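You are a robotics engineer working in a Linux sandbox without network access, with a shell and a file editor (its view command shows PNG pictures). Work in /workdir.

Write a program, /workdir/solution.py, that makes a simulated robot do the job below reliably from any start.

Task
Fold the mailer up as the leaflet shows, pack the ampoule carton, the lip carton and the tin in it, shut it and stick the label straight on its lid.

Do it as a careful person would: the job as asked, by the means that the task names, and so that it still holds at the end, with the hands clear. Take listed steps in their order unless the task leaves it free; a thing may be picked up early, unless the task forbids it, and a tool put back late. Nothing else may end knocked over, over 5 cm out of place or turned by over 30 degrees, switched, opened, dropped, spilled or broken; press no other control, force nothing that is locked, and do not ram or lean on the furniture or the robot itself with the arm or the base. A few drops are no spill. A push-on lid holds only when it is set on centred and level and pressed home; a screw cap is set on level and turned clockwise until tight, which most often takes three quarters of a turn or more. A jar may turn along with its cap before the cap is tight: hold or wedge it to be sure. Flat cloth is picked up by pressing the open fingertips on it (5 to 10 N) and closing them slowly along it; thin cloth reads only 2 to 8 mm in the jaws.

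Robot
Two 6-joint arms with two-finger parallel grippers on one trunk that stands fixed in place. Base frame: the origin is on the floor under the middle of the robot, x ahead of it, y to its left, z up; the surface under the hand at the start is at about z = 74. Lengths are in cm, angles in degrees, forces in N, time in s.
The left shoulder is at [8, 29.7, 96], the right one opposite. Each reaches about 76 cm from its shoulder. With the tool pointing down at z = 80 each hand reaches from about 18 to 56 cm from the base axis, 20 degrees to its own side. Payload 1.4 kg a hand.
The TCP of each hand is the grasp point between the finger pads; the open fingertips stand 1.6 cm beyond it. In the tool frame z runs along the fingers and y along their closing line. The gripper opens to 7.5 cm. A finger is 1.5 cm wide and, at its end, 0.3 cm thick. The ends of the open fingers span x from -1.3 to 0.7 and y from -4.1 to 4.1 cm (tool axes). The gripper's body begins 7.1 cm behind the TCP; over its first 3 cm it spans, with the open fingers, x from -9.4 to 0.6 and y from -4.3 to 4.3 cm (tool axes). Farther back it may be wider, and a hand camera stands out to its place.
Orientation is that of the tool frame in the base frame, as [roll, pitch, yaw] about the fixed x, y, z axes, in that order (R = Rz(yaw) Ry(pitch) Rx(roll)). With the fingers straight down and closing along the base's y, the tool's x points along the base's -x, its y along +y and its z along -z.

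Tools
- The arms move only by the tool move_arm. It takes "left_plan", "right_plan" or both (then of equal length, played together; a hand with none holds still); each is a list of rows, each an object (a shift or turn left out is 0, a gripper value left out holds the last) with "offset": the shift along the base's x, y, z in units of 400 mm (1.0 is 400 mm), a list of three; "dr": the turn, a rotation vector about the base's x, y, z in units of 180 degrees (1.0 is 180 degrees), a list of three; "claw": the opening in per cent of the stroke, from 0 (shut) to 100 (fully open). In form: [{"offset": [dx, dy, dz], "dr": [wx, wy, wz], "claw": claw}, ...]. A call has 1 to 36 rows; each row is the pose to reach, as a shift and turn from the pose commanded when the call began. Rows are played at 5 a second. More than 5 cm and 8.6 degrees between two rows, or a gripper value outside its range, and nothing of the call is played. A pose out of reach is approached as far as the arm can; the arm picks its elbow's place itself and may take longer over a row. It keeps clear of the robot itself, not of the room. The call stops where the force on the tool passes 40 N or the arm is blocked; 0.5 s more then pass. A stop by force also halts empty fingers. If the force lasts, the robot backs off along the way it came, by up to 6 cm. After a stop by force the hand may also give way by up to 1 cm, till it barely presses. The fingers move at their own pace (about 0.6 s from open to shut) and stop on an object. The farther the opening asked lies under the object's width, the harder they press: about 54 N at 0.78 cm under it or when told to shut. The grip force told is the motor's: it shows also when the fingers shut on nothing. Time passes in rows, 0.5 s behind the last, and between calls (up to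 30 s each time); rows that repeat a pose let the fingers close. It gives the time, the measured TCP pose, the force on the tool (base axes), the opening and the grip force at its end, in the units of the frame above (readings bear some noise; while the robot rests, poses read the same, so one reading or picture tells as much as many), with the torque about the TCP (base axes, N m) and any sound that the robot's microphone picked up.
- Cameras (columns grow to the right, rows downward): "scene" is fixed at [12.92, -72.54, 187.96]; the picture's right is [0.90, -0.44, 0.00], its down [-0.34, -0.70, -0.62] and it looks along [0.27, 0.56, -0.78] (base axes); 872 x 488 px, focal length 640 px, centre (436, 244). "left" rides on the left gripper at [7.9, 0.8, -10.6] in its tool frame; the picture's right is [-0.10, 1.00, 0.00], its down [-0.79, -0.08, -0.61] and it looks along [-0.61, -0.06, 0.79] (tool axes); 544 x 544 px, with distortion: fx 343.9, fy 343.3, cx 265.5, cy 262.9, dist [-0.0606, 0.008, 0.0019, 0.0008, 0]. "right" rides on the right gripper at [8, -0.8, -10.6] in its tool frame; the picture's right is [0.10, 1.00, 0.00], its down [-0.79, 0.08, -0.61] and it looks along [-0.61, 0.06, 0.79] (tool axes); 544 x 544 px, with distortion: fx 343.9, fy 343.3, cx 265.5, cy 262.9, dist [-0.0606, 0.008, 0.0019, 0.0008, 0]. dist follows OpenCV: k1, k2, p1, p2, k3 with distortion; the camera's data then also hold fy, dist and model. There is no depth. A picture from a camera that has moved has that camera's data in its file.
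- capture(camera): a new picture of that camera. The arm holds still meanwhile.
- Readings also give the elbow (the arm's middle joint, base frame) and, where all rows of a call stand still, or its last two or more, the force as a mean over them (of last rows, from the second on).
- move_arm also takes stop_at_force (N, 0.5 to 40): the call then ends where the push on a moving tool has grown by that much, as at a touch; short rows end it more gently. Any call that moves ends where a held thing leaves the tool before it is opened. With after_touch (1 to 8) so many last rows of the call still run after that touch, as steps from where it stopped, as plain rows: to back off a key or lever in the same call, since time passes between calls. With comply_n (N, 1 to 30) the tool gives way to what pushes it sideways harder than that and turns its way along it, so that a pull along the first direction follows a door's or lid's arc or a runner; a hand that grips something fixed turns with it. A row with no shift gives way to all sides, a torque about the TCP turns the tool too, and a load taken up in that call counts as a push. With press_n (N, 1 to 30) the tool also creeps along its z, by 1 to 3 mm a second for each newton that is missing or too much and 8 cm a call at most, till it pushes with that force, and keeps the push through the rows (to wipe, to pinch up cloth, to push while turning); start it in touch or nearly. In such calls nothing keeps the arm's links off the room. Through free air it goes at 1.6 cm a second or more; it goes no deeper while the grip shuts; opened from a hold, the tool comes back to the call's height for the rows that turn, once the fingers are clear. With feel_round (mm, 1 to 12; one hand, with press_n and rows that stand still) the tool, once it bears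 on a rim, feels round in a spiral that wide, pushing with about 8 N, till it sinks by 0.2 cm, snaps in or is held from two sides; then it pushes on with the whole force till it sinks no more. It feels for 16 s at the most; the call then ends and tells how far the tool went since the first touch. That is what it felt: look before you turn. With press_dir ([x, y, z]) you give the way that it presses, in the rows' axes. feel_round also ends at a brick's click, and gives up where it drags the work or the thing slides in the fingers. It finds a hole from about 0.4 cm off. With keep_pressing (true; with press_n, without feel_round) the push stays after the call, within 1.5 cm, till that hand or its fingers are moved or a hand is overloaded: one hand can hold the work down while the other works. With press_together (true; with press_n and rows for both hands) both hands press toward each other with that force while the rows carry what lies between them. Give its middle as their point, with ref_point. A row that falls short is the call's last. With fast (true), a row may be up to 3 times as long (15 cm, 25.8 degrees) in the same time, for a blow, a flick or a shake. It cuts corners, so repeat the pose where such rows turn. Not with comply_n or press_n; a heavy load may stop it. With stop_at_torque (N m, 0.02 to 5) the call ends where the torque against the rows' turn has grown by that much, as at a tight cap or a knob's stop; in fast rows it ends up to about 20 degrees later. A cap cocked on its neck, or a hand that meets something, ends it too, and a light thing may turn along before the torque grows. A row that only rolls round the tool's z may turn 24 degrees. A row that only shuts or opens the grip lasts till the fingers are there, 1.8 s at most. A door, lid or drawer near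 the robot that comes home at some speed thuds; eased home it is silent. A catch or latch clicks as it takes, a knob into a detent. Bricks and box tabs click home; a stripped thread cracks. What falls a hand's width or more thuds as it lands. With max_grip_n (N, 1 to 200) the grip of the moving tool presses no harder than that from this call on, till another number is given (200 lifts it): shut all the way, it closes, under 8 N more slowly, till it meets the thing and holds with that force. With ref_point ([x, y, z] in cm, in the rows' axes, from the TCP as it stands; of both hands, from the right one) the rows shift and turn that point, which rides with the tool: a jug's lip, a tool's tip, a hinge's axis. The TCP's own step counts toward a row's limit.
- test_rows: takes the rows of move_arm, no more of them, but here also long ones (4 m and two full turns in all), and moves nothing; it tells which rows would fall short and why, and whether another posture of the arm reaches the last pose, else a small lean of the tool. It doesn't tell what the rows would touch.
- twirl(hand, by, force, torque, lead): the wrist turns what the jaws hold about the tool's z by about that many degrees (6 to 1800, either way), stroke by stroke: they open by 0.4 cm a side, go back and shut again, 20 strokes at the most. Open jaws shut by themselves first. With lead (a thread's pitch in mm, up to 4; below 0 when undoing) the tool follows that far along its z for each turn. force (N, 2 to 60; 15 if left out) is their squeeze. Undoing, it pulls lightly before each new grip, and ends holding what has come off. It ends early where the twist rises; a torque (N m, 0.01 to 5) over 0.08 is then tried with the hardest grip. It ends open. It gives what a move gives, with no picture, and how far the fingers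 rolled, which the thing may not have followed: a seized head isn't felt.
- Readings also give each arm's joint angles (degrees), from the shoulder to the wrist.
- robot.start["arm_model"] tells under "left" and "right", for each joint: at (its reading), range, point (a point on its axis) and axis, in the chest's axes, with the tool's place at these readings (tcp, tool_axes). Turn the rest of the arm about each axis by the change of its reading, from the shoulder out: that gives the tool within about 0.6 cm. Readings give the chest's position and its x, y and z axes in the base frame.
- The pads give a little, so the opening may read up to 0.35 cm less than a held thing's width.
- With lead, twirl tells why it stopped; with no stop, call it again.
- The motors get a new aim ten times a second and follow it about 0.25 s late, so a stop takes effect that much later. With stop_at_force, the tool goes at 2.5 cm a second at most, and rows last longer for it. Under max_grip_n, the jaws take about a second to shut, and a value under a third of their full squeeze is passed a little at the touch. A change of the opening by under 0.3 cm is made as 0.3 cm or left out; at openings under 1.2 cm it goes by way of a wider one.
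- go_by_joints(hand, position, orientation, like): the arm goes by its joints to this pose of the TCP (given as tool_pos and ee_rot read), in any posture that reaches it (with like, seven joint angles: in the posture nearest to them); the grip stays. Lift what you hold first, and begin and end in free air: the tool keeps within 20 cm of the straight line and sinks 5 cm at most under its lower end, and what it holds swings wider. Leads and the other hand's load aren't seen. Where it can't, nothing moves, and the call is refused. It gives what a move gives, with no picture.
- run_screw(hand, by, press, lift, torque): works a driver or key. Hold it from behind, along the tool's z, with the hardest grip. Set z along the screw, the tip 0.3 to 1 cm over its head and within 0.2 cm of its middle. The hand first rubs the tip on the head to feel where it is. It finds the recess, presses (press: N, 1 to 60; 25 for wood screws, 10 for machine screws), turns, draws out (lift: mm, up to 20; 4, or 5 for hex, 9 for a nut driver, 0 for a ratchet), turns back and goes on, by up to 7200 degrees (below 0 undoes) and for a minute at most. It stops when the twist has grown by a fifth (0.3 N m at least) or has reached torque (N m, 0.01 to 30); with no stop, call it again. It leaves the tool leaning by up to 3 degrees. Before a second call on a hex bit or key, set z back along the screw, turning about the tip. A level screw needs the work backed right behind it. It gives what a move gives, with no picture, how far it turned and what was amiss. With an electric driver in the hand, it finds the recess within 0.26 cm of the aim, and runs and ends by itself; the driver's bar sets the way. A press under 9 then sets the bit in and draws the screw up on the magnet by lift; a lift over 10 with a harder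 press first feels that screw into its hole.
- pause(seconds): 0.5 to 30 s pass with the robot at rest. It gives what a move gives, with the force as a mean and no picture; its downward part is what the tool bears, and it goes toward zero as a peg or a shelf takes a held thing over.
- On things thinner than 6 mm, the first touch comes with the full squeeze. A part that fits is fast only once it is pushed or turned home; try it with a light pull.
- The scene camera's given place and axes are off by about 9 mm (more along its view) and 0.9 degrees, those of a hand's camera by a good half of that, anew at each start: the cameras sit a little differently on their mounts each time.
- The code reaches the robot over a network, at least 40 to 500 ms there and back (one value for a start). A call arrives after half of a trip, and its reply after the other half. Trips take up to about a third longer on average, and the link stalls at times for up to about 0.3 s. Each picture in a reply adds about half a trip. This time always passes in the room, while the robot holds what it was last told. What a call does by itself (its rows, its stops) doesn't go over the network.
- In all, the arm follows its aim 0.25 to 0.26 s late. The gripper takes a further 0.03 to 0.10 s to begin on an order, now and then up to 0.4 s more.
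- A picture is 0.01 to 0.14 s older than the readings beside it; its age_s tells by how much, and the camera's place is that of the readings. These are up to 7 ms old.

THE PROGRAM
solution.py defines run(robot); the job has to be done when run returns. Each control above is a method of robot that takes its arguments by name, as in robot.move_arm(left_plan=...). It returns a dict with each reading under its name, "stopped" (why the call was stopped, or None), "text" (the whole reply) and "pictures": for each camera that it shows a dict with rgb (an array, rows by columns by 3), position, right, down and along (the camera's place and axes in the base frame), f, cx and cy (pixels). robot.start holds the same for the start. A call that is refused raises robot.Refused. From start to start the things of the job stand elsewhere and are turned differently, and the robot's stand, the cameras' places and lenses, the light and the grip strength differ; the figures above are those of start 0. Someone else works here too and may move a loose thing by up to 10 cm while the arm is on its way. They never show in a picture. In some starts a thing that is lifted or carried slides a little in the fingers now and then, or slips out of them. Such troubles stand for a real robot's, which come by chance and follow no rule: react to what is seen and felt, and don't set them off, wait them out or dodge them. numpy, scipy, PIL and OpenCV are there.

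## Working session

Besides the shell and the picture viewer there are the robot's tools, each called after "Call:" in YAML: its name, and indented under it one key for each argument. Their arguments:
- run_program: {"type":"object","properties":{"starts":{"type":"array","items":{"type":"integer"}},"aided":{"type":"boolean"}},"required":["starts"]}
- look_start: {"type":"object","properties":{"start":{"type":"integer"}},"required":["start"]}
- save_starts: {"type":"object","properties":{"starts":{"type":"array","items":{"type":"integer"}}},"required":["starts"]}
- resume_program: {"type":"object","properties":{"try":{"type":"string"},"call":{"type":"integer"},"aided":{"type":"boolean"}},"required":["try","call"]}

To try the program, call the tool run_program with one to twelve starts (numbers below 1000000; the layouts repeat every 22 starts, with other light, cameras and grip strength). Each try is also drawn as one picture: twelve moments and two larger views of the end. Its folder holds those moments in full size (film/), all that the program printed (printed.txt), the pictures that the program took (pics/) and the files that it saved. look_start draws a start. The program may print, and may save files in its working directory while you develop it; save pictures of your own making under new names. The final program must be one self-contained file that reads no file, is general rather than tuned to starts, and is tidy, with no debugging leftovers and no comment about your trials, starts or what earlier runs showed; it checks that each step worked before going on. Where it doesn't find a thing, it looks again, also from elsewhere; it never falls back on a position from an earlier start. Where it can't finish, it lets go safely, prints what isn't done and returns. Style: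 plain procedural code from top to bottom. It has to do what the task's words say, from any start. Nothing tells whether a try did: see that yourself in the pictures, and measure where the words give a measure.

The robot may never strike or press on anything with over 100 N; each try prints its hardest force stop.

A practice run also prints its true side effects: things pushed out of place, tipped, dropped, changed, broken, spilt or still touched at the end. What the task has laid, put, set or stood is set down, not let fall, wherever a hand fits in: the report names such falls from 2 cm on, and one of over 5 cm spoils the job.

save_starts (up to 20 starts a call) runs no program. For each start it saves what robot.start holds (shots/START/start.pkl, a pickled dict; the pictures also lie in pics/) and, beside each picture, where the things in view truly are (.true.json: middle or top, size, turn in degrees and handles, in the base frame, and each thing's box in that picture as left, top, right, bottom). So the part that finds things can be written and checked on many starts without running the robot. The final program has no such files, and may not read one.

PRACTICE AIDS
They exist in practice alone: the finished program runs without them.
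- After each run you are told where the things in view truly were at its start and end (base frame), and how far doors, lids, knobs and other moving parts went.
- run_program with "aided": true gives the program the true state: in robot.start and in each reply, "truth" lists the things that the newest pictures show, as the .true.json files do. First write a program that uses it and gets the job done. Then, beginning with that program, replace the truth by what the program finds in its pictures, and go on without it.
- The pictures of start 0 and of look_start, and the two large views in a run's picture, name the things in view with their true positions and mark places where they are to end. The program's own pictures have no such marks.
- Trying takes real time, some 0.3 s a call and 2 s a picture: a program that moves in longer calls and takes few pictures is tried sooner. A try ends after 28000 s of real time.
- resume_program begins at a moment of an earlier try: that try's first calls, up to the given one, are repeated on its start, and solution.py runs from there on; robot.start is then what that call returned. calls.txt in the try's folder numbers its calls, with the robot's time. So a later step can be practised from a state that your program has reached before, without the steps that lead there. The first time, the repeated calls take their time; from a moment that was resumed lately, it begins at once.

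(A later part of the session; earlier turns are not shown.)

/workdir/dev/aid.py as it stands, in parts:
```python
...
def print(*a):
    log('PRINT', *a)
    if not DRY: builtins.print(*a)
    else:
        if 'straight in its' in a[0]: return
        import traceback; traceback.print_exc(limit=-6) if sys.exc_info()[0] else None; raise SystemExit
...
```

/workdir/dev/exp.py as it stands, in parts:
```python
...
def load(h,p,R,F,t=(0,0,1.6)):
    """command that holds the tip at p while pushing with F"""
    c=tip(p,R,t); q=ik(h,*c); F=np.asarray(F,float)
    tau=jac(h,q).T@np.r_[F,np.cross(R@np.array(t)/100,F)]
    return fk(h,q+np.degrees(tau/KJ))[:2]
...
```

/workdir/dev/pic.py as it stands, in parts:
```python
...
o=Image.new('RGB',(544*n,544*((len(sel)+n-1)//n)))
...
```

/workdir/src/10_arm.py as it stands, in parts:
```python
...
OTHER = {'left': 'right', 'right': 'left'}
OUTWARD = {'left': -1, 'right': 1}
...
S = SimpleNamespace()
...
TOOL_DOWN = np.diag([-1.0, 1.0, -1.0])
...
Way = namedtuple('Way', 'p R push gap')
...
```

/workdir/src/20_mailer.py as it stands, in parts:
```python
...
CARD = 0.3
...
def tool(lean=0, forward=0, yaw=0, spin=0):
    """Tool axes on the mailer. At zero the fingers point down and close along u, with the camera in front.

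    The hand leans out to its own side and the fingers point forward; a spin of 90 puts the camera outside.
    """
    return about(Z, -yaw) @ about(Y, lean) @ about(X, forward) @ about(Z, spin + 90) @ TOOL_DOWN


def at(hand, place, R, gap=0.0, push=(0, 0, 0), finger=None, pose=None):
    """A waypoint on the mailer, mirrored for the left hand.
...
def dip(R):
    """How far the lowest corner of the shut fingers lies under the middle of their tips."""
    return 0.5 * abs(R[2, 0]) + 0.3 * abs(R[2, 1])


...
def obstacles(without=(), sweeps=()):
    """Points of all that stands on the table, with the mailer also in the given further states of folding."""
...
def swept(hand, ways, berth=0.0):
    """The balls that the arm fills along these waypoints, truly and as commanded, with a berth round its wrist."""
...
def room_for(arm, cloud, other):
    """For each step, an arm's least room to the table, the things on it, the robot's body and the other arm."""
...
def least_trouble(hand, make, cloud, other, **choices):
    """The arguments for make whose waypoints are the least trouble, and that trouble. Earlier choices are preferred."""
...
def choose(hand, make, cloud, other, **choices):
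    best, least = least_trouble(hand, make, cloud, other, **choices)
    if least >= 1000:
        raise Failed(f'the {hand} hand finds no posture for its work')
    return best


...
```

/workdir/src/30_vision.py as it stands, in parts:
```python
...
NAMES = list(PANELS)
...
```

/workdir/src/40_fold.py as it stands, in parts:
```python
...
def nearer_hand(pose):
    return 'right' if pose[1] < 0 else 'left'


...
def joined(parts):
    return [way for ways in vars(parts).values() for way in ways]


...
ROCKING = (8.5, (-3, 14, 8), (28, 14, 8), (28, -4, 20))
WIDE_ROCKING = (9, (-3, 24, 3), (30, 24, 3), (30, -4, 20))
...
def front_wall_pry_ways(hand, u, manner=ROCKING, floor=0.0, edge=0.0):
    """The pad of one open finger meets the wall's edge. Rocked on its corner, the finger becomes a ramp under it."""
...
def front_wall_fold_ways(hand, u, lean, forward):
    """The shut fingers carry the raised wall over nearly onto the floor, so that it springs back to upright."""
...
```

```bash
cd /workdir; for d in runs/086_*; do echo "=== $d"; grep -E 'PRINT|forced|BAD|END' $d/log.txt | cut -c1-330; done
```

```text
=== runs/086_start112
   fit l BAD sh 0.06 st 0.29 n953 cam 0.0 0.0 M 30.8 1.2 250 (d -3.0 6.8 -18.7)
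   fit r BAD sh 0.16 st 0.33 n381 cam 0.0 0.0 M 46.6 -5.9 239 (d 12.8 -0.3 -30.3)
== forced entry miss left
PRINT Trying again, as the tabs of the left wall did not click home.
   fit l BAD sh 0.33 st 0.49 n488 cam 0.0 0.0 M 35.9 -5.8 -110 (d -0.1 -0.4 -1.1) lfe:92/76 lbe:96/84 low:66/-0 lwT:60/0 liw:53/0
   fit l BAD sh 0.31 st 0.44 n488 cam 0.0 0.1 M 35.4 -5.8 -110 (d -0.6 -0.4 -0.5) lfe:92/76 lbe:96/84 low:79/-0 lwT:58/0 liw:5/0
PRINT Trying again, as the mailer is not as expected.
   fit l BAD sh 0.34 st 0.56 n304 cam 0.0 0.1 M 35.5 -5.6 -111 (d -0.3 0.2 -0.5)
END 1160.8 37.9,0.5,-87 t0 lbe:90 lfe:90 liw:89 llW:92 low:90 rfe:90 riw:87 row:90 rwT:92 {'ampoule carton': ([38.9, 0.4, 75.1], -179.0), 'lip carton': ([38.1, 1.5, 76.7], 93.0), 'tin': ([38.9, 1.1, 78.3], -12.0), 'label': ([38.0, -1.5, 80.9], -88.0)}
=== runs/086_start113
   fit r BAD sh 0.06 st 0.13 n1004 cam 0.0 0.1 M 39.9 -2.9 -91 (d 0.5 -3.9 -8.1)
   fit l BAD sh 0.40 st 0.57 n204 cam 0.0 0.1 M 37.3 -6.5 -102 (d -0.0 -0.0 0.0)
== forced entry miss right
PRINT Trying again, as the tabs of the right wall did not click home.
   fit r BAD sh 0.48 st 0.44 n164 cam 0.0 0.1 M 42.1 9.4 -98 (d -0.2 -0.3 0.8)
PRINT Trying again, as a hand was stopped on its way.
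PRINT Trying again, as the left wing did not fold over.
END 1220.3 38.9,-0.5,-91 t0 lfe:90 low:90 lwT:88 rfe:90 riw:87 rlW:103 row:90 rwT:93 {'ampoule carton': ([40.0, -0.6, 75.1], 0.0), 'lip carton': ([39.1, -0.4, 76.7], -90.0), 'tin': ([39.7, -0.5, 78.3], 157.0), 'label': ([38.5, -2.5, 80.9], -91.0)}
=== runs/086_start114
== forced seat miss left
PRINT Trying again, as the tabs of the left wall did not click home.
END 864.4 38.7,0.9,-88 t0 lbe:90 lfe:90 liw:90 llW:92 low:90 lwT:89 rfe:90 riw:87 row:90 rwT:93 {'ampoule carton': ([39.8, 1.3, 75.1], -178.0), 'lip carton': ([38.9, 1.7, 76.7], 93.0), 'tin': ([39.6, 1.3, 78.3], -136.0), 'label': ([38.7, -1.7, 80.9], -88.0)}
=== runs/086_start115
   fit l BAD sh 0.42 st 0.34 n251 cam 0.0 0.1 M 44.6 -5.9 -64 (d 0.1 0.2 0.5)
== forced seat miss left
PRINT Trying again, as the tabs of the left wall did not click home.
   fit l BAD sh 0.19 st 0.62 n373 cam 0.0 0.1 M 39.0 -8.1 -92 (d -0.2 0.1 -0.6)
== forced entry miss right
PRINT Trying again, as the tabs of the right wall did not click home.
   fit l BAD sh 0.00 st 0.00 n100 cam 0.0 0.0 M 36.8 0.6 -90 (d -0.1 0.1 0.1)
END 1184.2 36.2,0.6,-88 t0 lbe:90 lfe:90 liw:92 llW:93 low:90 lwT:87 rfe:90 riw:87 rlW:103 row:90 rwT:92 {'ampoule carton': ([37.2, 0.7, 75.1], -180.0), 'lip carton': ([36.4, 1.1, 76.7], -89.0), 'tin': ([36.9, 0.7, 78.3], -175.0), 'label': ([35.8, -2.1, 80.9], -89.0)}
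=== runs/086_start116
   fit r BAD sh 0.06 st 0.35 n670 cam 0.0 0.0 M 39.8 -8.7 -88 (d 1.5 -11.6 -14.9)
   fit r BAD sh 0.05 st 0.35 n670 cam 0.0 0.0 M 39.8 -8.1 -88 (d 1.5 -11.0 -15.0)
PRINT Trying again, as the mailer is not as expected.
   fit l BAD sh 0.46 st 0.24 n208 cam 0.0 0.1 M 40.7 -5.2 -89 (d -0.1 0.3 -0.4)
   fit l BAD sh 0.04 st 0.02 n154 cam 0.0 0.0 M 39.6 0.4 -86 (d 1.3 0.8 3.0)
END 936.1 38.5,-0.7,-93 t0 lfe:90 liw:89 low:90 lwT:90 rbe:90 rfe:90 riw:88 rlW:103 row:90 rwT:91 {'ampoule carton': ([39.4, -0.4, 75.1], 175.0), 'lip carton': ([39.1, -0.8, 76.7], -93.0), 'tin': ([39.3, -0.5, 78.3], -7.0), 'label': ([37.9, -2.9, 80.9], -93.0)}
=== runs/086_start117
   fit l BAD sh 0.44 st 0.28 n351 cam 0.0 0.1 M 38.8 -3.3 -92 (d -0.2 0.4 -0.2)
== forced seat miss right
END 817.5 37.6,1.1,-88 t0 lbe:90 lfe:90 liw:90 llW:92 low:90 lwT:89 rbe:90 rfe:90 riw:87 rlW:103 row:90 rwT:92 {'ampoule carton': ([38.7, 2.0, 75.1], -179.0), 'lip carton': ([38.6, 1.2, 76.7], 91.0), 'tin': ([38.4, 1.5, 78.3], -137.0), 'label': ([37.2, -1.3, 80.9], -88.0)}
=== runs/086_start118
PRINT Trying again, as the left hand missed the tin.
END 1024.7 37.8,1.6,-91 t0 lfe:90 liw:90 llW:93 low:90 lwT:89 rfe:90 riw:87 row:90 rwT:93 {'ampoule carton': ([38.8, 1.6, 75.1], 179.0), 'lip carton': ([38.0, 1.8, 76.7], 89.0), 'tin': ([38.7, 1.9, 78.3], -119.0), 'label': ([37.8, -0.9, 80.9], -91.0)}
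=== runs/086_start119
   fit l BAD sh 0.32 st 0.57 n311 cam 0.0 0.1 M 36.8 -6.6 -93 (d 0.4 -0.5 0.7)
   fit r BAD sh 0.06 st 1.03 n199 cam 0.0 0.0 M 36.5 11.0 -89 (d 0.2 -0.6 1.3)
END 932.6 37.1,0.7,-88 t0 lfe:90 liw:91 llW:92 low:90 lwT:88 rfe:90 riw:87 row:90 rwT:92 {'ampoule carton': ([38.0, 0.6, 75.1], 180.0), 'lip carton': ([37.8, 1.1, 76.7], 91.0), 'tin': ([38.1, 0.9, 78.3], 172.0), 'label': ([37.2, -2.3, 80.9], -89.0)}
=== runs/086_start120
   fit r BAD sh 0.16 st 0.79 n725 cam 0.0 0.0 M 47.3 12.6 347 (d 16.6 2.4 -176.3)
   fit l BAD sh 0.08 st 0.14 n509 cam 0.0 0.0 M 30.9 11.4 -183 (d 0.2 1.2 13.7)
   fit r BAD sh 0.01 st 1.00 n990 cam 0.0 0.2 M 1060.2 672.4 60 (d 1028.0 660.6 -132.7)
   fit l BAD sh 0.11 st 0.14 n575 cam 0.0 0.1 M 36.9 -4.2 -93 (d -0.0 -7.1 -2.5)
   fit l BAD sh 0.21 st 0.10 n575 cam 0.0 0.0 M 36.7 -2.5 -92 (d -0.2 -5.4 -0.7)
PRINT Trying again, as the mailer is not as expected.
   fit r BAD sh 0.00 st 1.00 n162 cam 0.0 0.0 M 36.8 19.4 -88 (d -0.2 -0.2 -0.4)
END 1211.8 38.1,3.5,-86 t0 lbe:90 lfe:90 liw:89 llW:93 low:90 lwT:90 rfe:90 row:90 rwT:92 {'ampoule carton': ([39.1, 3.2, 75.1], -178.0), 'lip carton': ([38.3, 3.7, 76.7], 93.0), 'tin': ([39.7, 3.9, 78.3], -122.0), 'label': ([38.2, 1.1, 80.9], -86.0)}
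=== runs/086_start121
   fit l BAD sh 0.09 st 0.21 n757 cam 0.0 0.1 M 41.7 10.5 69 (d -1.4 3.5 -91.7)
   fit r BAD sh 0.07 st 0.76 n609 cam 0.0 0.0 M 58.7 1.9 118 (d 15.6 -5.1 -43.4)
   fit r BAD sh 0.04 st 1.12 n687 cam 0.0 0.0 M 39.9 -5.5 -85 (d 5.6 -19.0 -7.3) fw:86/117
   fit r BAD sh 0.03 st 1.10 n687 cam 0.0 0.0 M 39.7 -5.2 -84 (d 5.4 -18.7 -5.6) fw:86/117
PRINT Trying again, as the mailer is not as expected.
   fit l BAD sh 0.38 st 0.49 n225 cam 0.0 0.1 M 37.8 -5.8 -105 (d 0.1 -0.3 -0.2)
END 1286.6 38.7,0.9,-90 t0 lbe:90 lfe:90 liw:88 llW:94 low:90 lwT:91 rfe:90 row:90 rwT:92 {'ampoule carton': ([39.5, 1.7, 75.1], 0.0), 'lip carton': ([39.1, 1.7, 76.7], 89.0), 'tin': ([39.3, 1.0, 78.3], -166.0), 'label': ([38.3, -1.2, 80.9], -91.0)}
=== runs/086_start122
   fit l BAD sh 0.43 st 0.26 n304 cam 0.0 0.1 M 39.4 -4.6 -92 (d -0.4 0.3 -0.0)
   fit r BAD sh 0.12 st 0.01 n165 cam 0.0 0.0 M 40.6 -4.2 -89 (d -0.2 -0.1 0.7)
   fit l BAD sh 0.13 st 0.03 n130 cam 0.0 0.0 M 39.7 3.0 -87 (d 0.7 0.8 3.9)
END 845.9 37.5,2.1,-89 t0 lbe:90 lfe:90 liw:89 llW:92 low:90 lwT:91 rfe:90 riw:88 row:90 rwT:91 {'ampoule carton': ([38.5, 2.2, 75.1], 179.0), 'lip carton': ([38.0, 2.3, 76.7], 90.0), 'tin': ([38.5, 2.1, 78.3], 173.0), 'label': ([37.1, -0.6, 80.9], -89.0)}
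=== runs/086_start123
   fit l BAD sh 0.17 st 0.77 n343 cam 0.0 0.0 M 38.4 -8.2 -99 (d -0.5 0.4 0.1)
END 836.2 36.8,0.0,-88 t0 lfe:90 liw:89 llW:92 low:90 lwT:91 rfe:90 riw:87 rlW:103 row:90 rwT:93 {'ampoule carton': ([38.0, -0.2, 75.1], -179.0), 'lip carton': ([37.4, 1.6, 76.7], 93.0), 'tin': ([38.4, 0.5, 78.3], -85.0), 'label': ([36.3, -2.5, 80.9], -89.0)}
```

```bash
cd /workdir; for k in 112 113 115; do echo "=== $k"; grep -n -A22 'forced entry' runs/086_start$k/log.txt | grep -v 'cap ' | cut -c1-190 | awk '!/roll_side/ || c++<3'; done
```

```text
=== 112
283:== forced entry miss left
285-   fit l ok sh 0.50 st 0.01 n1545 cam 0.1 0.1 M 36.8 -5.3 -110 (d -0.2 -0.3 0.3)
286-#233 hold_down l tip 2.6 -1.2 2.2 err -0.4 -0.2 -0.2 F 0 -0 2 g0.0 | 37.0,-5.0,-110 t0 fw:84 lbe:95 lfe:92 rbe:95 rfe:92
287-#234 hold_down l tip 2.8 -1.4 0.4 err -0.2 -0.4 -0.1 F 2 -4 12 g0.0 | 37.0,-5.0,-110 t0 fw:84 lbe:95 lfe:92 rbe:95 rfe:92
288-#235 raise_back_wall r tip 10.3 9.0 8.4 err 0.1 -0.1 -0.2 F -1 -1 1 g3.88 | 37.0,-5.0,-110 t0 fw:84 lbe:95 lfe:92 rbe:95 rfe:92
290-   fit r ok sh 0.65 st 0.00 n548 cam 0.1 0.1 M 37.0 -5.2 -110 (d -0.0 -0.2 0.3) bw:-2/0
291-#237 raise_back_wall r tip 10.3 10.6 1.6 err 0.1 -0.1 -0.1 F 2 -4 2 g3.88 | 37.0,-5.1,-110 t0 fw:84 lbe:95 lfe:92 rbe:95
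292-#238 pinch r tip 10.0 10.6 1.6 err -0.2 -0.0 -0.1 F 0 -1 1 g0.21 | 37.0,-5.1,-110 t0 fw:84 lbe:95 lfe:92 rbe:89
293-#239 raise_back_wall r tip 10.1 6.2 5.2 err -0.1 -0.2 -0.1 F -1 -1 6 g0.21 | 36.8,-5.1,-111 t0 bw:65 fw:84 lbe:95 lfe:92 rbe:88 rfe:92
294-#240 raise_back_wall r tip 10.2 8.9 3.9 err 0.0 -0.2 -0.2 F 3 -4 0 g0.21 | 36.8,-5.1,-111 t0 bw:31 fw:84 lbe:95 lfe:92 rbe:89 rfe:92
295-#241 raise_back_wall r tip 10.2 8.9 3.9 err -0.0 -0.3 -0.1 F 0 -0 -1 g4.03 | 36.8,-5.1,-111 t0 bw:25 fw:84 lbe:95 lfe:92 rbe:89 rfe:92
296-#242 raise_back_wall r tip 10.3 5.2 9.9 err 0.1 -0.3 -0.1 F 1 0 -3 g4.03 | 36.8,-5.2,-111 t0 bw:25 fw:84 lbe:95 lfe:92 rbe:89 rfe:92
297-#243 raise_back_wall r tip 10.3 7.1 10.3 err 0.1 -0.3 -0.2 F 1 -4 0 g4.03 | 36.8,-5.2,-111 t0 bw:25 fw:84 lbe:95 lfe:92 rbe:89 rfe:92
299-   fit r ok sh 0.49 st 0.02 n620 cam 0.0 0.0 M 36.8 -5.2 -111 (d 0.0 -0.0 0.1) bw:23/25
300-#245 raise_back_wall r tip 10.4 8.8 3.5 err 0.2 -0.2 -0.0 F 2 -5 0 g4.03 | 36.8,-5.2,-111 t0 bw:25 fw:84 lbe:95 lfe:92 rbe:89 rfe:92
301-#246 pinch r tip 10.1 8.8 3.5 err -0.1 -0.2 -0.0 F 0 -1 1 g0.21 | 36.8,-5.3,-111 t0 bw:25 fw:84 lbe:95 lfe:92 rbe:89 rfe:92
302-#247 raise_back_wall r tip 10.2 3.9 4.5 err 0.0 -0.3 -0.2 F -2 -2 5 g0.21 | 36.7,-5.3,-112 t0 bw:88 fw:84 lbe:95 lfe:92 rbe:88 rfe:92
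303-#249 build_left_wall r tip 10.2 3.7 4.3 err -0.0 -0.4 -0.4 F -2 1 9 g0.21 | 36.7,-5.3,-112 t0 bw:88 fw:84 lbe:95 lfe:92 rbe:88 rfe:92
305-   fit l ok sh 0.69 st 0.01 n545 cam 0.1 0.1 M 36.9 -5.4 -111 (d 0.2 -0.1 1.2)
=== 113
326:== forced entry miss right
328-   fit l ok sh 0.27 st 0.01 n469 cam 0.0 0.0 M 38.3 8.9 -90 (d -0.2 -0.2 1.1)
329-#277 hold_side_wall l tip 10.0 -0.8 2.6 err 0.0 -0.3 -0.2 F 1 2 2 g3.36 | 38.5,9.1,-91 t0 bw:89 fw:88 lbe:90 lfe:90 liw:87 low:90 lwT:92
330-#278 pinch l tip 10.0 -0.8 2.6 err 0.0 -0.3 -0.2 F 0 0 2 g0.87 | 38.5,9.1,-91 t0 bw:89 fw:88 lbe:90 lfe:90 liw:88 low:90 lwT:92
331-#279 hold_side_wall l tip 9.9 -1.0 2.6 err -0.1 -0.5 -0.2 F 1 3 12 g0.87 | 38.5,9.1,-91 t0 bw:89 fw:88 lbe:90 lfe:90 liw:88 low:90 lwT:92
333-   fit r ok sh 0.63 st 0.00 n509 cam 0.0 0.0 M 38.4 9.1 -90 (d -0.1 -0.0 0.6)
334-   TEXT stopped in row 8 (right hand): the force on the tool passed its limit at 40 N (the readings are from after the stop); the commanded pose is now the measured one [] [0.1, 0.3, -1.
335-   TEXT stopped in row 7 (right hand): the force on the tool passed its limit at 40 N (the readings are from after the stop); the commanded pose is now the measured one [] [0.3, 0.3, 0.2
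336-#284 get_under_side_flap r tip 22.6 3.8 0.7 err 0.2 0.6 0.0 F 2 -2 4 g0.0 | 38.6,9.2,-90 t0 fw:88 lbe:90 lfe:90 liw:88 low:90 lwT:92
337-#285 roll_side r tip 9.8 3.0 1.6 err 0.1 -0.2 -0.4 F -4 1 -3 g1.48 | 38.6,9.2,-90 t0 bw:89 lbe:90 lfe:90 liw:88 low:90 lwT:92 rbe:96 rfe:93
338-#286 roll_side r tip 10.0 3.1 1.8 err 0.0 -0.1 -0.2 F -4 2 -0 g0.22 | 38.6,9.2,-90 t0 fw:88 lbe:90 lfe:90 liw:88 low:90 lwT:92 rbe:90 rfe:91
339-#287 roll_side r tip 10.1 2.9 1.3 err 0.4 -0.3 -0.1 F 3 -1 10 g1.48 | 38.6,9.2,-90 t0 fw:91 lbe:90 lfe:90 liw:88 low:90 lwT:92 rbe:90 rfe:87
=== 115
298:== forced entry miss right
300-   fit l ok sh 0.26 st 0.02 n480 cam 0.0 0.0 M 38.4 4.6 -80 (d -0.4 0.1 1.1)
301-#261 hold_side_wall l tip 10.2 -0.6 2.4 err 0.2 -0.1 -0.4 F -1 -0 2 g3.36 | 38.8,4.5,-81 t0 bw:88 fw:88 lbe:90 lfe:90 liw:88 low:90 lwT:92
302-#262 pinch l tip 10.1 -0.5 2.4 err 0.2 -0.0 -0.4 F -1 1 2 g0.85 | 38.8,4.7,-81 t0 bw:88 fw:88 lbe:90 lfe:90 liw:89 low:90 lwT:92
303-#263 hold_side_wall l tip 10.2 -0.6 2.3 err 0.2 -0.1 -0.5 F 1 -2 14 g0.85 | 38.8,4.7,-81 t0 bw:88 fw:88 lbe:90 lfe:90 liw:89 low:90 lwT:92
304-#265 true_up r tip 26.7 3.0 7.0 err -0.1 -0.2 -0.3 F -2 -2 0 g0.0 | 38.8,4.7,-81 t0 bw:88 fw:88 lbe:90 lfe:90 liw:89 low:90 lwT:92
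306-   fit r ok sh 0.53 st 0.00 n658 cam 0.1 0.1 M 38.6 4.9 -80 (d -0.2 0.2 0.7)
307-#267 get_under_side_flap r tip 22.4 3.3 1.2 err 0.1 0.1 0.5 F 2 4 -3 g0.0 | 38.8,4.7,-81 t0 fw:88 lbe:90 lfe:90 liw:89 low:90 lwT:92
308-#268 roll_side r tip 9.8 3.5 2.7 err 0.1 0.3 0.7 F -3 3 -2 g1.47 | 38.8,4.7,-81 t0 lbe:90 lfe:90 liw:89 low:90 lwT:92 rbe:96 rfe:94
309-#269 roll_side r tip 10.2 3.6 2.6 err 0.2 0.4 0.6 F -2 2 1 g0.21 | 38.9,4.7,-80 t0 lbe:90 lfe:90 liw:89 low:90 lwT:92 rbe:90 rfe:94
310-#270 roll_side r tip 10.4 2.2 1.0 err 0.8 -1.0 -0.4 F 3 -1 7 g1.56 | 38.9,4.7,-80 t0 fw:89 lbe:90 lfe:90 liw:89 low:90 lwT:92 rbe:89 rfe:91
```

```bash
cd /workdir; for k in 116 120 121; do echo "=== $k"; grep -B14 'PRINT' runs/086_start$k/log.txt | cut -c1-200; done; echo; grep -B9 'PRINT' runs/086_start118/log.txt | cut -c1-200
```

```text
=== 116
#54 pry_front_wall r tip -4.6 -8.7 2.8 err 0.3 0.4 -0.1 F -0 -5 -8 g4.64 | 38.6,-9.5,-88 t0 fw:24
#55 pry_front_wall r tip -4.6 -5.3 6.3 err 0.2 0.7 0.4 F 4 -9 -4 g3.2 | 38.7,-9.5,-88 t0 fw:72
#56 pry_front_wall r tip -4.0 -11.0 9.8 err 0.0 -0.0 0.2 F 2 -2 -2 g5.98 | 38.7,-9.5,-88 t0 fw:34
#57 cap r 38.7,-9.5,-88 t0 fw:34
   fit r ok sh 0.75 st 0.01 n386 cam 0.0 0.1 M 39.0 -9.2 -88 (d 0.3 0.3 -0.1) fw:34/34
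#58 fold_front_wall r tip -3.2 -14.0 2.4 err 0.4 -0.2 -0.3 F -0 0 2 g0.0 | 38.7,-9.5,-88 t0 fw:34
#59 fold_front_wall r tip -3.6 -1.0 1.7 err 0.0 -0.2 0.4 F 2 -8 22 g0.0 | 38.7,-9.5,-88 t0 fw:161 lfe:-77 rfe:-77
#60 fold_front_wall r tip -3.6 -9.7 10.5 err -0.0 0.1 0.2 F 0 0 -4 g0.0 | 38.7,-9.5,-88 t0 fw:85 lfe:-38 rfe:-38
#61 cap r 38.7,-9.5,-88 t0 fw:85 lfe:-38 rfe:-38
   fit r ok sh 0.62 st 0.00 n512 cam 0.0 0.1 M 38.9 -9.0 -88 (d 0.2 0.5 0.2) fw:84/85 lfe:-39/-38 rfe:-38/-38
== 062_fold_front_ear_right t=107.3
#65 cap r 38.3,2.9,-73 t5 fw:84 lfe:-38 rfe:-36
   fit r BAD sh 0.06 st 0.35 n670 cam 0.0 0.0 M 39.8 -8.7 -88 (d 1.5 -11.6 -14.9)
   fit r BAD sh 0.05 st 0.35 n670 cam 0.0 0.0 M 39.8 -8.1 -88 (d 1.5 -11.0 -15.0)
PRINT Trying again, as the mailer is not as expected.
=== 120
   fit l ok sh 0.66 st 0.00 n531 cam 0.0 0.0 M 38.5 4.9 -94 (d 0.2 -0.3 -0.0) fw:86/86 lfe:-38/-38 rfe:-39/-38
== 085_fold_front_ear_right t=182.8
#88 cap l 38.3,5.2,-94 t0 fw:86 lfe:-38 rfe:-38
   fit l ok sh 0.71 st 0.00 n541 cam 0.0 0.1 M 38.5 5.2 -94 (d 0.2 0.0 0.3)
#89 hold_front_wall l tip 3.9 -5.9 4.3 err 0.4 -0.0 -0.2 F -0 -0 2 g2.99 | 38.3,5.2,-94 t0 fw:86 lfe:-38 rfe:-38
#90 pinch l tip 3.9 -5.9 4.2 err 0.4 -0.0 -0.3 F -0 -1 3 g0.26 | 38.3,5.2,-94 t0 fw:86 lfe:-38 rfe:-38
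#91 hold_front_wall l tip 3.9 -6.2 4.1 err 0.4 -0.3 -0.4 F 1 -0 15 g0.26 | 38.3,5.2,-94 t0 fw:86 lfe:-38 rfe:-38
#92 slide_box l tip 1.0 -7.2 4.4 err 6.6 -1.4 -0.1 F 16 -4 9 g0.26 | 36.9,2.9,-92 t0 fw:90 lfe:-38 rfe:-38
#93 release l tip 9.9 -8.0 4.6 err 6.4 -2.1 0.1 F 12 -4 2 g0.26 | 36.8,2.8,-91 t0 fw:90 lfe:-38 rfe:-38
#94 release l tip 3.7 -6.0 4.9 err 0.2 -0.1 0.4 F 1 -2 -1 g2.96 | 36.8,2.8,-91 t0 fw:87 lfe:-38 rfe:-38
#95 release l tip 3.6 -5.9 11.5 err 0.1 0.0 0.0 F -0 0 -3 g2.96 | 36.9,2.9,-91 t0 fw:86 lfe:-38 rfe:-38
#96 cap l 36.9,2.9,-91 t0 fw:86 lfe:-38 rfe:-38
   fit l BAD sh 0.11 st 0.14 n575 cam 0.0 0.1 M 36.9 -4.2 -93 (d -0.0 -7.1 -2.5)
   fit l BAD sh 0.21 st 0.10 n575 cam 0.0 0.0 M 36.7 -2.5 -92 (d -0.2 -5.4 -0.7)
PRINT Trying again, as the mailer is not as expected.
=== 121
#78 pry_front_wall r tip -4.8 -5.3 7.1 err 0.1 1.0 0.5 F 2 -7 -1 g3.26 | 39.4,-5.2,-87 t0 fw:78
#79 pry_front_wall r tip -4.1 -10.9 9.9 err -0.0 0.0 0.2 F -4 4 -3 g6.03 | 39.4,-5.2,-87 t0 fw:38
#80 cap r 39.4,-5.2,-87 t0 fw:38
   fit r ok sh 0.73 st 0.01 n352 cam 0.0 0.1 M 40.0 -5.3 -87 (d 0.6 -0.1 -0.1) fw:37/38
#81 fold_front_wall r tip -3.4 -14.1 2.3 err 0.2 -0.3 -0.3 F 1 1 3 g0.0 | 39.4,-5.2,-87 t0 fw:38
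#82 fold_front_wall r tip -3.8 -1.4 1.7 err -0.2 -0.6 0.3 F 1 -9 20 g0.0 | 39.4,-5.2,-87 t0 fw:161 lfe:-76 rfe:-76
#83 fold_front_wall r tip -3.5 -9.8 10.4 err 0.1 0.0 0.1 F 2 -0 -3 g0.0 | 39.4,-5.2,-87 t0 fw:86 lfe:-38 rfe:-38
#84 cap r 39.4,-5.2,-87 t0 fw:86 lfe:-38 rfe:-38
   fit r ok sh 0.66 st 0.00 n499 cam 0.0 0.1 M 39.9 -5.2 -87 (d 0.5 -0.0 0.3) fw:86/86 lfe:-39/-38 rfe:-38/-38
== 085_fold_front_ear_right t=202.2
#87 true_up r tip 3.5 -6.5 9.7 err -0.0 -0.6 -0.3 F 0 -5 0 g4.0 | 39.3,-5.0,-87 t10 bw:-2 fw:117 lbe:-2 lfe:-38 rfe:-38 row:3
#89 cap r 34.3,13.5,-78 t4 lfe:-38 rfe:-29 row:2
   fit r BAD sh 0.04 st 1.12 n687 cam 0.0 0.0 M 39.9 -5.5 -85 (d 5.6 -19.0 -7.3) fw:86/117
   fit r BAD sh 0.03 st 1.10 n687 cam 0.0 0.0 M 39.7 -5.2 -84 (d 5.4 -18.7 -5.6) fw:86/117
PRINT Trying again, as the mailer is not as expected.

   sight tin 6 (array([38.77, 38.06, -3.04]), 0.4) (array([ 39.3,  38. , -85. ]), 75.2) in -30.7
== 370_take_good_tin t=713.9
  plan tin ('left', (35, 0), 0, 0) take 0.0 lay [ 0. 90.  0.]
#372 true_up l tip 36.4 0.7 8.2 err -0.1 -0.7 -0.7 F -0 -2 0 g7.42 | 37.5,1.6,-90 t0 lfe:90 low:90 lwT:90 rfe:90 row:90 rwT:93
#374 cap l 37.5,1.6,-90 t0 lfe:90 low:90 lwT:90 rfe:90 row:90 rwT:93
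   sight tin 1 (array([39.02, 38.08, 47.37]), 0.4) (array([ 39.3,  38. , -85. ]), 75.2) in -30.7
#375 take_good l tip 36.5 1.6 3.2 err -0.0 0.0 0.0 F 1 -1 4 g7.42 | 37.5,1.6,-90 t0 lbe:90 low:90 lwT:90 rfe:90 row:90 rwT:93
#376 take_good l tip 36.5 1.6 1.0 err -0.0 0.0 -0.0 F 1 -0 2 g7.42 | 37.5,1.6,-90 t0 lbe:90 lfe:90 low:90 lwT:90 rfe:90 row:90 rwT:93
#377 take_good l tip 36.4 1.6 0.9 err -0.1 -0.0 -0.0 F 1 1 3 g0.0 | 37.5,1.6,-90 t0 lbe:90 lfe:90 liw:90 low:90 lwT:90 rfe:90 rwT:93
PRINT Trying again, as the left hand missed the tin.
```

```bash
cd /workdir; sed -n '60,68p' runs/086_start116/calls.txt | cut -c1-250; sed -n '83,91p' runs/086_start121/calls.txt | cut -c1-250; ls runs/086_start121; grep -n -A14 'PRINT' runs/086_start121/log.txt | cut -c1-200;  grep -A12 'PRINT' runs/086_start116/log.txt | cut -c1-200; cat dev/pic.py; cat dev/jumps.py
```

```text
60 104.8 s move_arm
61 104.9 s capture
62 107.3 s move_arm
63 109.3 s move_arm
64 112.4 s move_arm
65 112.5 s capture
66 114.0 s move_arm
67 116.0 s move_arm
68 117.5 s move_arm
83 198.6 s move_arm
84 199.2 s capture
85 202.2 s move_arm
86 205.1 s move_arm
87 206.5 s move_arm
88 209.8 s move_arm
89 210.4 s capture
90 212.6 s move_arm
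91 215.0 s move_arm
calls.txt
cp_012_fold_front_wall.pkl
cp_085_fold_front_ear_right.pkl
cp_104_fold_front_ear_right.pkl
cp_152_fold_front_ear_left.pkl
cp_186_fold_back_ear_right.pkl
cp_219_fold_back_ear_left.pkl
cp_236_build_left_wall.pkl
cp_313_build_right_wall.pkl
cp_417_take_good_ampoule_carton.pkl
cp_424_lay_good_left_ampoule_carton.pkl
cp_431_take_good_lip_carton.pkl
cp_438_lay_good_left_lip_carton.pkl
cp_445_take_good_tin.pkl
cp_452_lay_good_left_tin.pkl
cp_459_fold_lid_flaps.pkl
cp_520_shut_lid.pkl
cp_528_take_label.pkl
cp_536_lay_label.pkl
cp_547_press_label.pkl
film
film.png
log.txt
looks.pkl
pics
printed.txt
solution.py
141:PRINT Trying again, as the mailer is not as expected.
142-#90 back_off l tip 32.6 -7.2 20.1 err -0.1 -0.0 -0.0 F 1 -0 -1 g0.0 | 34.3,13.5,-78 t4 lfe:-38 rfe:-29 row:2
143-#90 back_off r tip 4.4 -4.9 10.0 err 0.5 0.6 0.1 F -0 -0 -1 g5.81 | 34.3,13.5,-78 t4 lfe:-38 rfe:-29 row:2
144-#91 back_off r tip 4.3 -4.6 19.1 err 0.4 0.9 0.2 F -1 -0 -2 g5.81 | 34.3,13.5,-78 t4 fw:85 lfe:-38 rfe:-29 row:2
145-#94 true_up r tip 27.5 -8.3 26.3 err 0.2 0.1 0.3 F -0 4 3 g7.31 | 34.3,13.5,-78 t4 fw:85 lfe:-38
146-#95 cap l 34.3,13.5,-78 t4 fw:85 lfe:-38
147-#96 cap r 34.3,13.5,-78 t4 fw:85 lfe:-38
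148-#99 cap l 34.3,13.5,-78 t4 fw:85 lfe:-38 rfe:-29
149-#100 cap r 34.3,13.5,-78 t4 fw:85 lfe:-38 rfe:-29
150-#103 cap l 34.3,13.5,-78 t4 fw:85 lfe:-38 rfe:-29 row:2
151-#104 cap r 34.3,13.5,-78 t4 fw:85 lfe:-38 rfe:-29 row:2
152-   fit l ok sh 0.43 st 0.05 n1229 cam 0.1 0.1 M 34.9 13.1 281 (d 0.6 -0.4 -0.7)
153-   fit r ok sh 0.45 st 0.06 n721 cam 0.0 0.2 M 34.8 13.1 -78 (d 0.5 -0.4 -0.5)
154-   fit r ok sh 0.44 st 0.03 n670 cam 0.1 0.2 M 34.7 13.2 -79 (d 0.4 -0.3 -0.6)
155-   fit l ok sh 0.34 st 0.03 n597 cam 0.1 0.2 M 34.8 13.2 -79 (d 0.5 -0.3 -1.0)
PRINT Trying again, as the mailer is not as expected.
#66 back_off l tip 36.3 -6.6 20.0 err -0.0 0.0 0.0 F -0 0 0 g0.0 | 38.3,2.9,-73 t4 fw:84 lfe:-38 rfe:-36
#66 back_off r tip 3.4 -6.3 9.8 err -0.1 -0.1 0.0 F -0 -1 -0 g5.76 | 38.3,2.9,-73 t4 fw:84 lfe:-38 rfe:-36
#67 back_off r tip 3.4 -6.3 18.8 err -0.1 -0.1 -0.0 F -0 0 -3 g5.76 | 38.3,2.9,-73 t4 fw:84 lfe:-38 rfe:-36
#70 cap l 38.3,2.9,-73 t4 lfe:-38 rfe:-36
#71 cap r 38.3,2.9,-73 t4 lfe:-38 rfe:-36
#74 cap l 38.3,2.9,-73 t4 fw:84 lfe:-38 rfe:-36
#75 cap r 38.3,2.9,-73 t4 fw:84 lfe:-38 rfe:-36
#78 cap l 38.3,2.9,-73 t4 fw:84 lfe:-38 rfe:-36
#79 cap r 38.3,2.9,-73 t4 fw:84 lfe:-38 rfe:-36
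   fit r ok sh 0.41 st 0.05 n1111 cam 0.0 0.3 M 38.4 3.2 286 (d 0.1 0.3 -0.8)
   fit l ok sh 0.38 st 0.05 n998 cam 0.1 0.3 M 38.4 3.0 -73 (d 0.1 0.1 -0.2)
   fit l ok sh 0.37 st 0.04 n727 cam 0.2 0.1 M 38.2 2.8 -73 (d -0.1 -0.1 -0.2)
#!/usr/bin/env python3
"""pic.py run call call ... -> v/a.png"""
import sys,glob,pickle
from PIL import Image, ImageDraw
d=sorted(glob.glob('/workdir/runs/'+sys.argv[1]))[-1]
L=pickle.load(open(d+'/looks.pkl','rb'))
fs=sorted(glob.glob(d+'/pics/*.png'))
fs=[f for f in fs if not f.split('/')[-1].startswith('000_')][-len(L):]
want=[int(a) for a in sys.argv[2:]]
sel=[(l['call'],f) for l,f in zip(L,fs) if l['call'] in want]
n=min(len(sel),3) if len(sel)!=4 else 2
o=Image.new('RGB',(544*n,544*((len(sel)+n-1)//n)))
for i,(c,f) in enumerate(sel):
    im=Image.open(f).convert('RGB'); ImageDraw.Draw(im).text((4,4),str(c)+' '+f.split('/')[-1],fill=(255,255,0)); o.paste(im,(544*(i%n),544*(i//n)))
o.save('/workdir/v/a.png'); print(len(L),len(fs),[c for c,f in sel])
#!/usr/bin/env python3
"""jumps.py RUN...: things that moved between two captures"""
import sys,glob,pickle
import numpy as np
for pat in sys.argv[1:]:
  for d in sorted(glob.glob('/workdir/runs/'+pat)):
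    try: L=pickle.load(open(d+'/looks.pkl','rb'))
    except Exception as e: print(d,'-'); continue
    last={}
    for l in L:
        T=l['truth'] if isinstance(l['truth'],dict) else {t['name']:t for t in l['truth']}
        for n,t in T.items():
            if 'mailer' in n or 'centre' not in t: continue
            c=np.array(t['centre'],float)
            if n in last and np.linalg.norm(c-last[n][0])>1.0 and np.linalg.norm(c-last[n][0])<14:
                print(d.split('/')[-1],n,last[n][2],'->',l['call'],last[n][0],c,last[n][1],t.get('yaw'))
            last[n]=(c,t.get('yaw'),l['call'])
```

```bash
cd /workdir; grep -n 'choose hold_down' runs/086_start121/log.txt runs/086_start116/log.txt | cut -c1-250; grep -n 'hold_down l' runs/086_start121/log.txt runs/086_start116/log.txt | cut -c1-200 | head -8; python3 dev/pic.py 086_start121 80 84 89; cp v/a.png v/b.png; python3 dev/pic.py 086_start116 57 61 65; python3 -c "
from PIL import Image
a,b=Image.open('v/a.png'),Image.open('v/b.png'); o=Image.new('RGB',(a.width,a.height*2)); o.paste(b,(0,0)); o.paste(a,(0,a.height)); o.save('v/a.png')"
```

```text
runs/086_start121/log.txt:115:  choose hold_down l {'place': (8.8, 3.0), 'lean': 48, 'forward': -20, 'turn': (0, 0)} cost 5.9 margin 35 q3 67 strain 19 room 0.4 (1.1s) cloud 2.0 ball 39 row 0/1 at [-9.  1.  2.] table 1.4 beam 16.4 arm 1.4
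runs/086_start121/log.txt:411:  choose hold_down l {'place': (3, 0), 'lean': 10, 'forward': 10, 'turn': (0, 90)} cost 3.2 margin 40 q3 124 strain 16 room 0.9 (2.1s) cloud 0.9 ball 19 row 4/8 at [ 3.  7. 19.] table 8.3 beam 8.0 arm 9.3
runs/086_start116/log.txt:73:  choose hold_down l {'place': (8.8, 3.0), 'lean': 48, 'forward': 10, 'turn': (-25, 0)} cost 4.7 margin 39 q3 78 strain 20 room 0.9 (1.2s) cloud 1.9 ball 39 row 0/1 at [-9.  1.  2.] table 3.5 beam 13.9 arm 1.9
runs/086_start121/log.txt:115:  choose hold_down l {'place': (8.8, 3.0), 'lean': 48, 'forward': -20, 'turn': (0, 0)} cost 5.9 margin 35 q3 67 strain 19 room 0.4 (1.1s) cloud 2.0 ball 39 row 0/1 at [-9
runs/086_start121/log.txt:118:#70 hold_down l tip 9.0 3.0 2.2 err 0.2 -0.0 -0.2 F 1 -2 2 g0.0 | 39.0,-5.0,-89 t0 
runs/086_start121/log.txt:119:#71 hold_down l tip 9.0 2.6 -0.4 err 0.2 -0.4 -1.0 F -0 8 22 g0.0 | 39.0,-5.0,-89 t0 
runs/086_start121/log.txt:260:#201 hold_down l tip 3.1 3.7 2.0 err 0.1 -0.3 -0.2 F 0 -7 2 g0.0 | 38.0,0.6,-110 t0 fw:86 lfe:95
runs/086_start121/log.txt:261:#202 hold_down l tip 3.2 3.5 -0.3 err 0.2 -0.5 -0.6 F -2 5 21 g0.0 | 38.0,0.6,-110 t0 fw:86 lfe:95
runs/086_start121/log.txt:344:#277 hold_down l tip 3.0 -1.4 2.3 err -0.0 -0.4 -0.2 F 1 2 3 g0.0 | 38.2,-5.7,-100 t0 fw:85 lbe:96 lfe:95 lwT:6 rbe:97 rfe:93
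runs/086_start121/log.txt:345:#278 hold_down l tip 3.1 -1.6 0.3 err 0.1 -0.6 -0.2 F -0 1 9 g0.0 | 38.2,-5.7,-100 t0 fw:85 lbe:96 lfe:95 lwT:6 rbe:97 rfe:93
runs/086_start121/log.txt:411:  choose hold_down l {'place': (3, 0), 'lean': 10, 'forward': 10, 'turn': (0, 90)} cost 3.2 margin 40 q3 124 strain 16 room 0.9 (2.1s) cloud 0.9 ball 19 row 4/8 at [ 3.  
120 120 [80, 84, 89]
111 111 [57, 61, 65]
```

View /workdir/v/a.png

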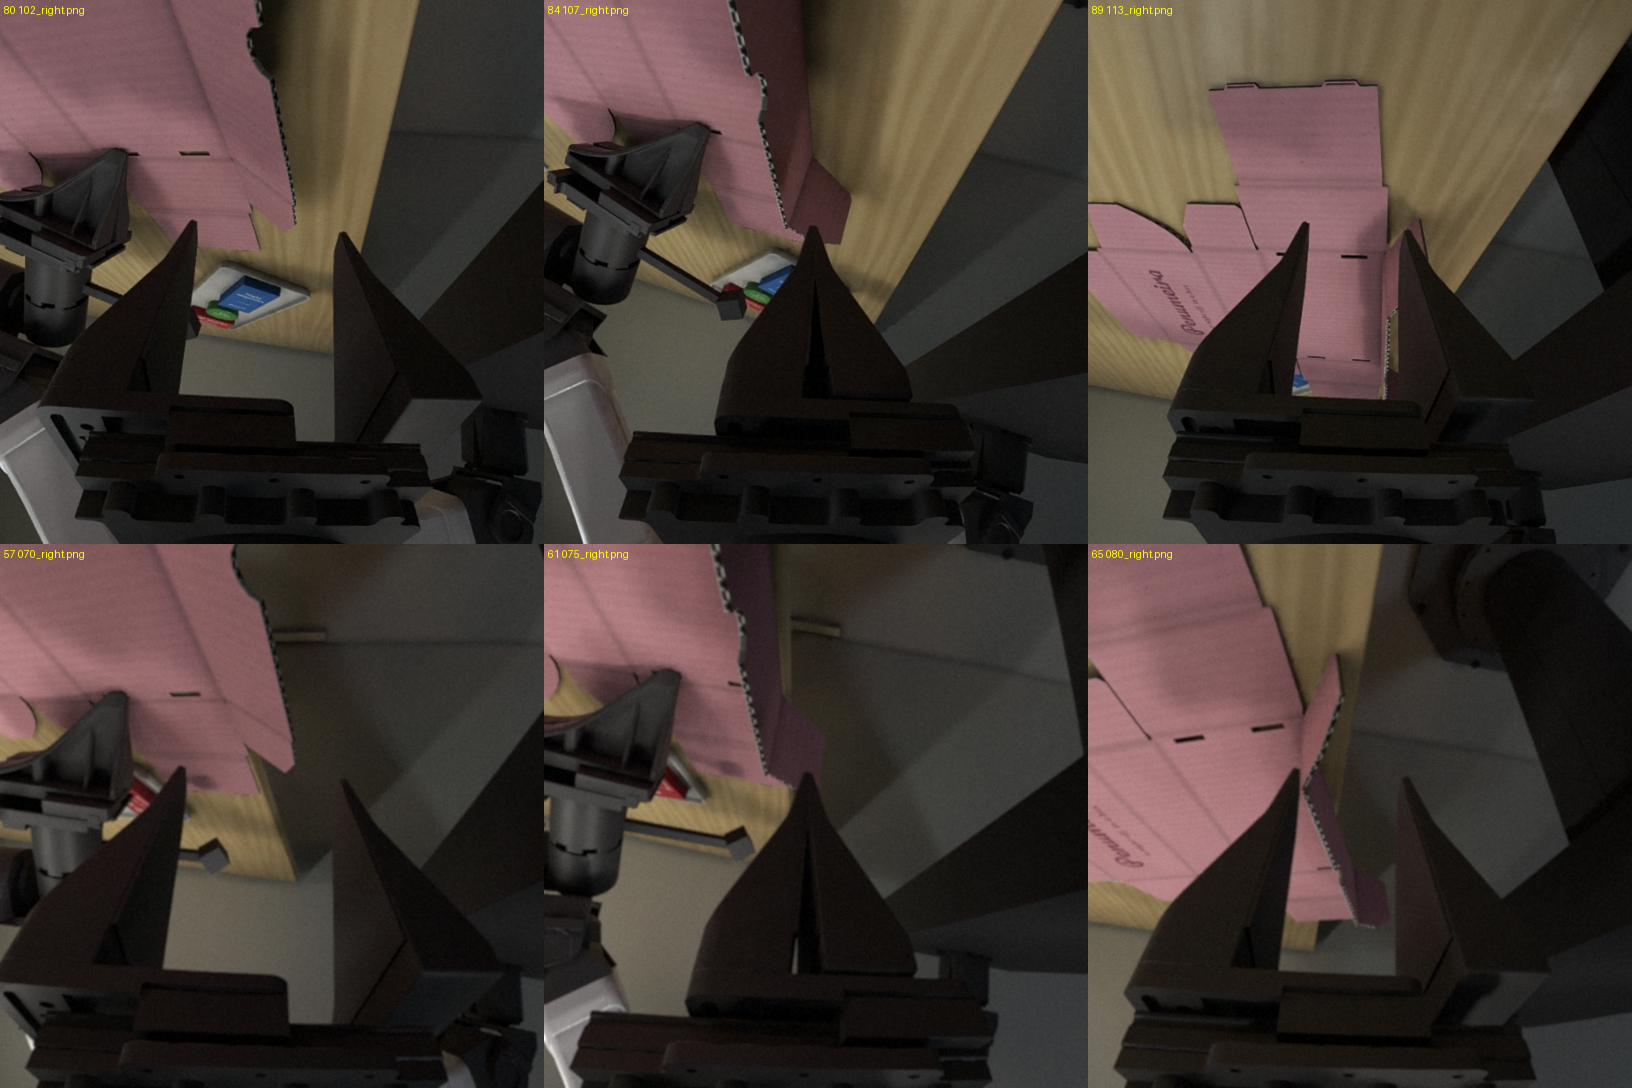

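```bash
cd /workdir; for d in runs/080_* runs/085_* runs/086_*; do echo -n "${d#runs/} "; grep -m2 -E '^#[0-9]+ hold_down' $d/log.txt | tail -1 | cut -d'|' -f1 | cut -d' ' -f3-11; done | column -c 200
cat > /tmp/t1.py <<'E'
import pickle,sys,glob
src=''.join(open(p).read() for p in sorted(glob.glob('/workdir/src/*.py'))); exec(src)
np.set_printoptions(precision=1,suppress=True)
for d in sorted(glob.glob('/workdir/runs/086_*')):
    f=sorted(glob.glob(d+'/cp_*fold_front_ear_right.pkl'))[0]
    n,st,T=pickle.load(open(f,'rb'))
    for k,v in st.items(): setattr(S,k,v if k not in('aim','sent') else {h:Way(*w) for h,w in v.items()})
    S.folds=dict.fromkeys(NAMES[1:],0.0)
    parts=['front wall', 'left front ear', 'right front ear']
    hand = nearer_hand(S.mailer)
    u = min((-2.4, -3.5, -4.8), key=lambda u: abs(at(hand, (u, 0, 0), TOOL_DOWN).p[1] + OUTWARD[hand]))
    if u>-3: continue
    chosen = choose(hand, lambda **choice: joined(front_wall_fold_ways(hand, **choice)), obstacles(without=parts), None, u=(2.1 if u > -3 else -3.6,), lean=(28, 20), forward=(18, 10, 3))
    path = [way for manner in (ROCKING, WIDE_ROCKING) for way in joined(front_wall_pry_ways(hand, u, manner))]+joined(front_wall_fold_ways(hand, **chosen))
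    h=OTHER[hand]; push=(0,-4,-22)
    def make(place, lean, forward, turn):
        R = tool(lean, forward, *turn)
        return [at(h, (*place, -0.1 + CARD + dip(R)), R, push=np.array(push))]
    cloud=obstacles(sweeps=[{'front wall': angle} for angle in (75, 130, 165)]); other=swept(hand,path,1.5)
    print(d[-3:],S.mailer,hand,u)
    for place in ((8.8,3),(8.1,3),(7.5,3),(8.8,4.6),(8.1,3.6)):
        c,cost=least_trouble(h,make,cloud,other,place=[place],lean=(20, 30, 10, 40, 48), forward=(10, 0, 20, -10, -20),turn=((0, 0), (0, 45), (0, 90), (0, 20), (-25, 0), (25, 0), (25, 90), (-50, 0)))
        print('   ',list(c.values()),'%.1f'%cost,'room %.1f'%room_for(swept(h,make(**c)),cloud,other).min())
E
python3 /tmp/t1.py
```

```text
112 [ 39.8  -7.1 -87.2] right -4.8
    [(8.8, 3), 48, 0, (-25, 0)] 5.8 room 1.7
    [(8.1, 3), 48, 0, (-25, 0)] 7.0 room 1.2
    [(7.5, 3), 48, 0, (-25, 0)] 8.8 room 0.8
    [(8.8, 4.6), 48, -20, (0, 45)] 5.7 room 1.6
    [(8.1, 3.6), 48, 0, (-25, 0)] 6.4 room 1.4
113 [ 38.9  -4.6 -94.3] right -3.5
    [(8.8, 3), 48, 10, (-25, 0)] 5.8 room 1.5
    [(8.1, 3), 48, 10, (-25, 0)] 8.1 room 0.9
    [(7.5, 3), 48, 10, (-25, 0)] 10.1 room 0.4
    [(8.8, 4.6), 48, -10, (0, 0)] 5.2 room 1.5
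    [(8.1, 3.6), 48, 10, (-25, 0)] 7.4 room 1.1
115 [ 43.2  -4.6 -81.1] right -3.5
    [(8.8, 3), 40, 0, (-25, 0)] 4.8 room 1.5
    [(8.1, 3), 48, -20, (0, 45)] 5.6 room 1.5
    [(7.5, 3), 48, 10, (-25, 0)] 6.8 room 1.8
    [(8.8, 4.6), 40, 10, (-25, 0)] 5.3 room 2.0
    [(8.1, 3.6), 48, -20, (0, 45)] 6.6 room 1.3
116 [ 38.9  -9.  -87.8] right -4.8
    [(8.8, 3), 48, 0, (-25, 0)] 6.0 room 1.5
    [(8.1, 3), 48, -20, (0, 20)] 7.9 room 1.3
    [(7.5, 3), 48, -20, (0, 20)] 9.7 room 0.8
    [(8.8, 4.6), 48, -20, (0, 45)] 5.8 room 1.5
    [(8.1, 3.6), 48, 0, (-25, 0)] 7.1 room 1.2
119 [ 38.9  -5.9 -90. ] right -4.8
    [(8.8, 3), 48, 10, (-25, 0)] 8.4 room 0.8
    [(8.1, 3), 48, -20, (0, 20)] 11.2 room 0.4
    [(7.5, 3), 48, -20, (0, 20)] 23.4 room -0.0
    [(8.8, 4.6), 48, 10, (-25, 0)] 6.2 room 1.4
    [(8.1, 3.6), 48, 10, (-25, 0)] 9.6 room 0.6
120 [ 38.5   4.9 -94. ] left -3.5
    [(8.8, 3), 40, 0, (-25, 0)] 4.8 room 1.9
    [(8.1, 3), 40, -20, (0, 45)] 4.5 room 1.9
    [(7.5, 3), 40, -20, (0, 45)] 4.7 room 1.5
    [(8.8, 4.6), 40, -10, (0, 45)] 4.7 room 1.6
    [(8.1, 3.6), 40, -20, (0, 45)] 4.5 room 1.8
121 [ 39.9  -5.2 -86.7] right -4.8
    [(8.8, 3), 48, -20, (0, 0)] 9.8 room 0.5
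    [(8.1, 3), 48, -20, (0, 0)] 19.6 room 0.0
    [(7.5, 3), 48, -20, (0, 0)] 32.0 room -0.3
    [(8.8, 4.6), 48, -20, (0, 0)] 6.3 room 1.4
    [(8.1, 3.6), 48, -20, (0, 0)] 10.3 room 0.4
122 [ 41.3  -4.2 -81.4] right -3.5
    [(8.8, 3), 40, -20, (0, 45)] 4.7 room 1.6
    [(8.1, 3), 40, 0, (-25, 0)] 5.1 room 1.5
    [(7.5, 3), 48, -20, (0, 45)] 5.8 room 1.8
    [(8.8, 4.6), 40, -20, (0, 45)] 4.7 room 2.4
    [(8.1, 3.6), 40, -20, (0, 45)] 4.8 room 1.5
123 [ 38.5  -6.  -85.9] right -4.8
    [(8.8, 3), 48, 0, (-25, 0)] 6.0 room 1.9
    [(8.1, 3), 48, 0, (-25, 0)] 6.2 room 1.5
    [(7.5, 3), 48, -20, (0, 20)] 7.3 room 1.4
    [(8.8, 4.6), 40, 0, (-25, 0)] 5.7 room 1.4
    [(8.1, 3.6), 48, 0, (-25, 0)] 6.1 room 1.8bash: column: command not found
```

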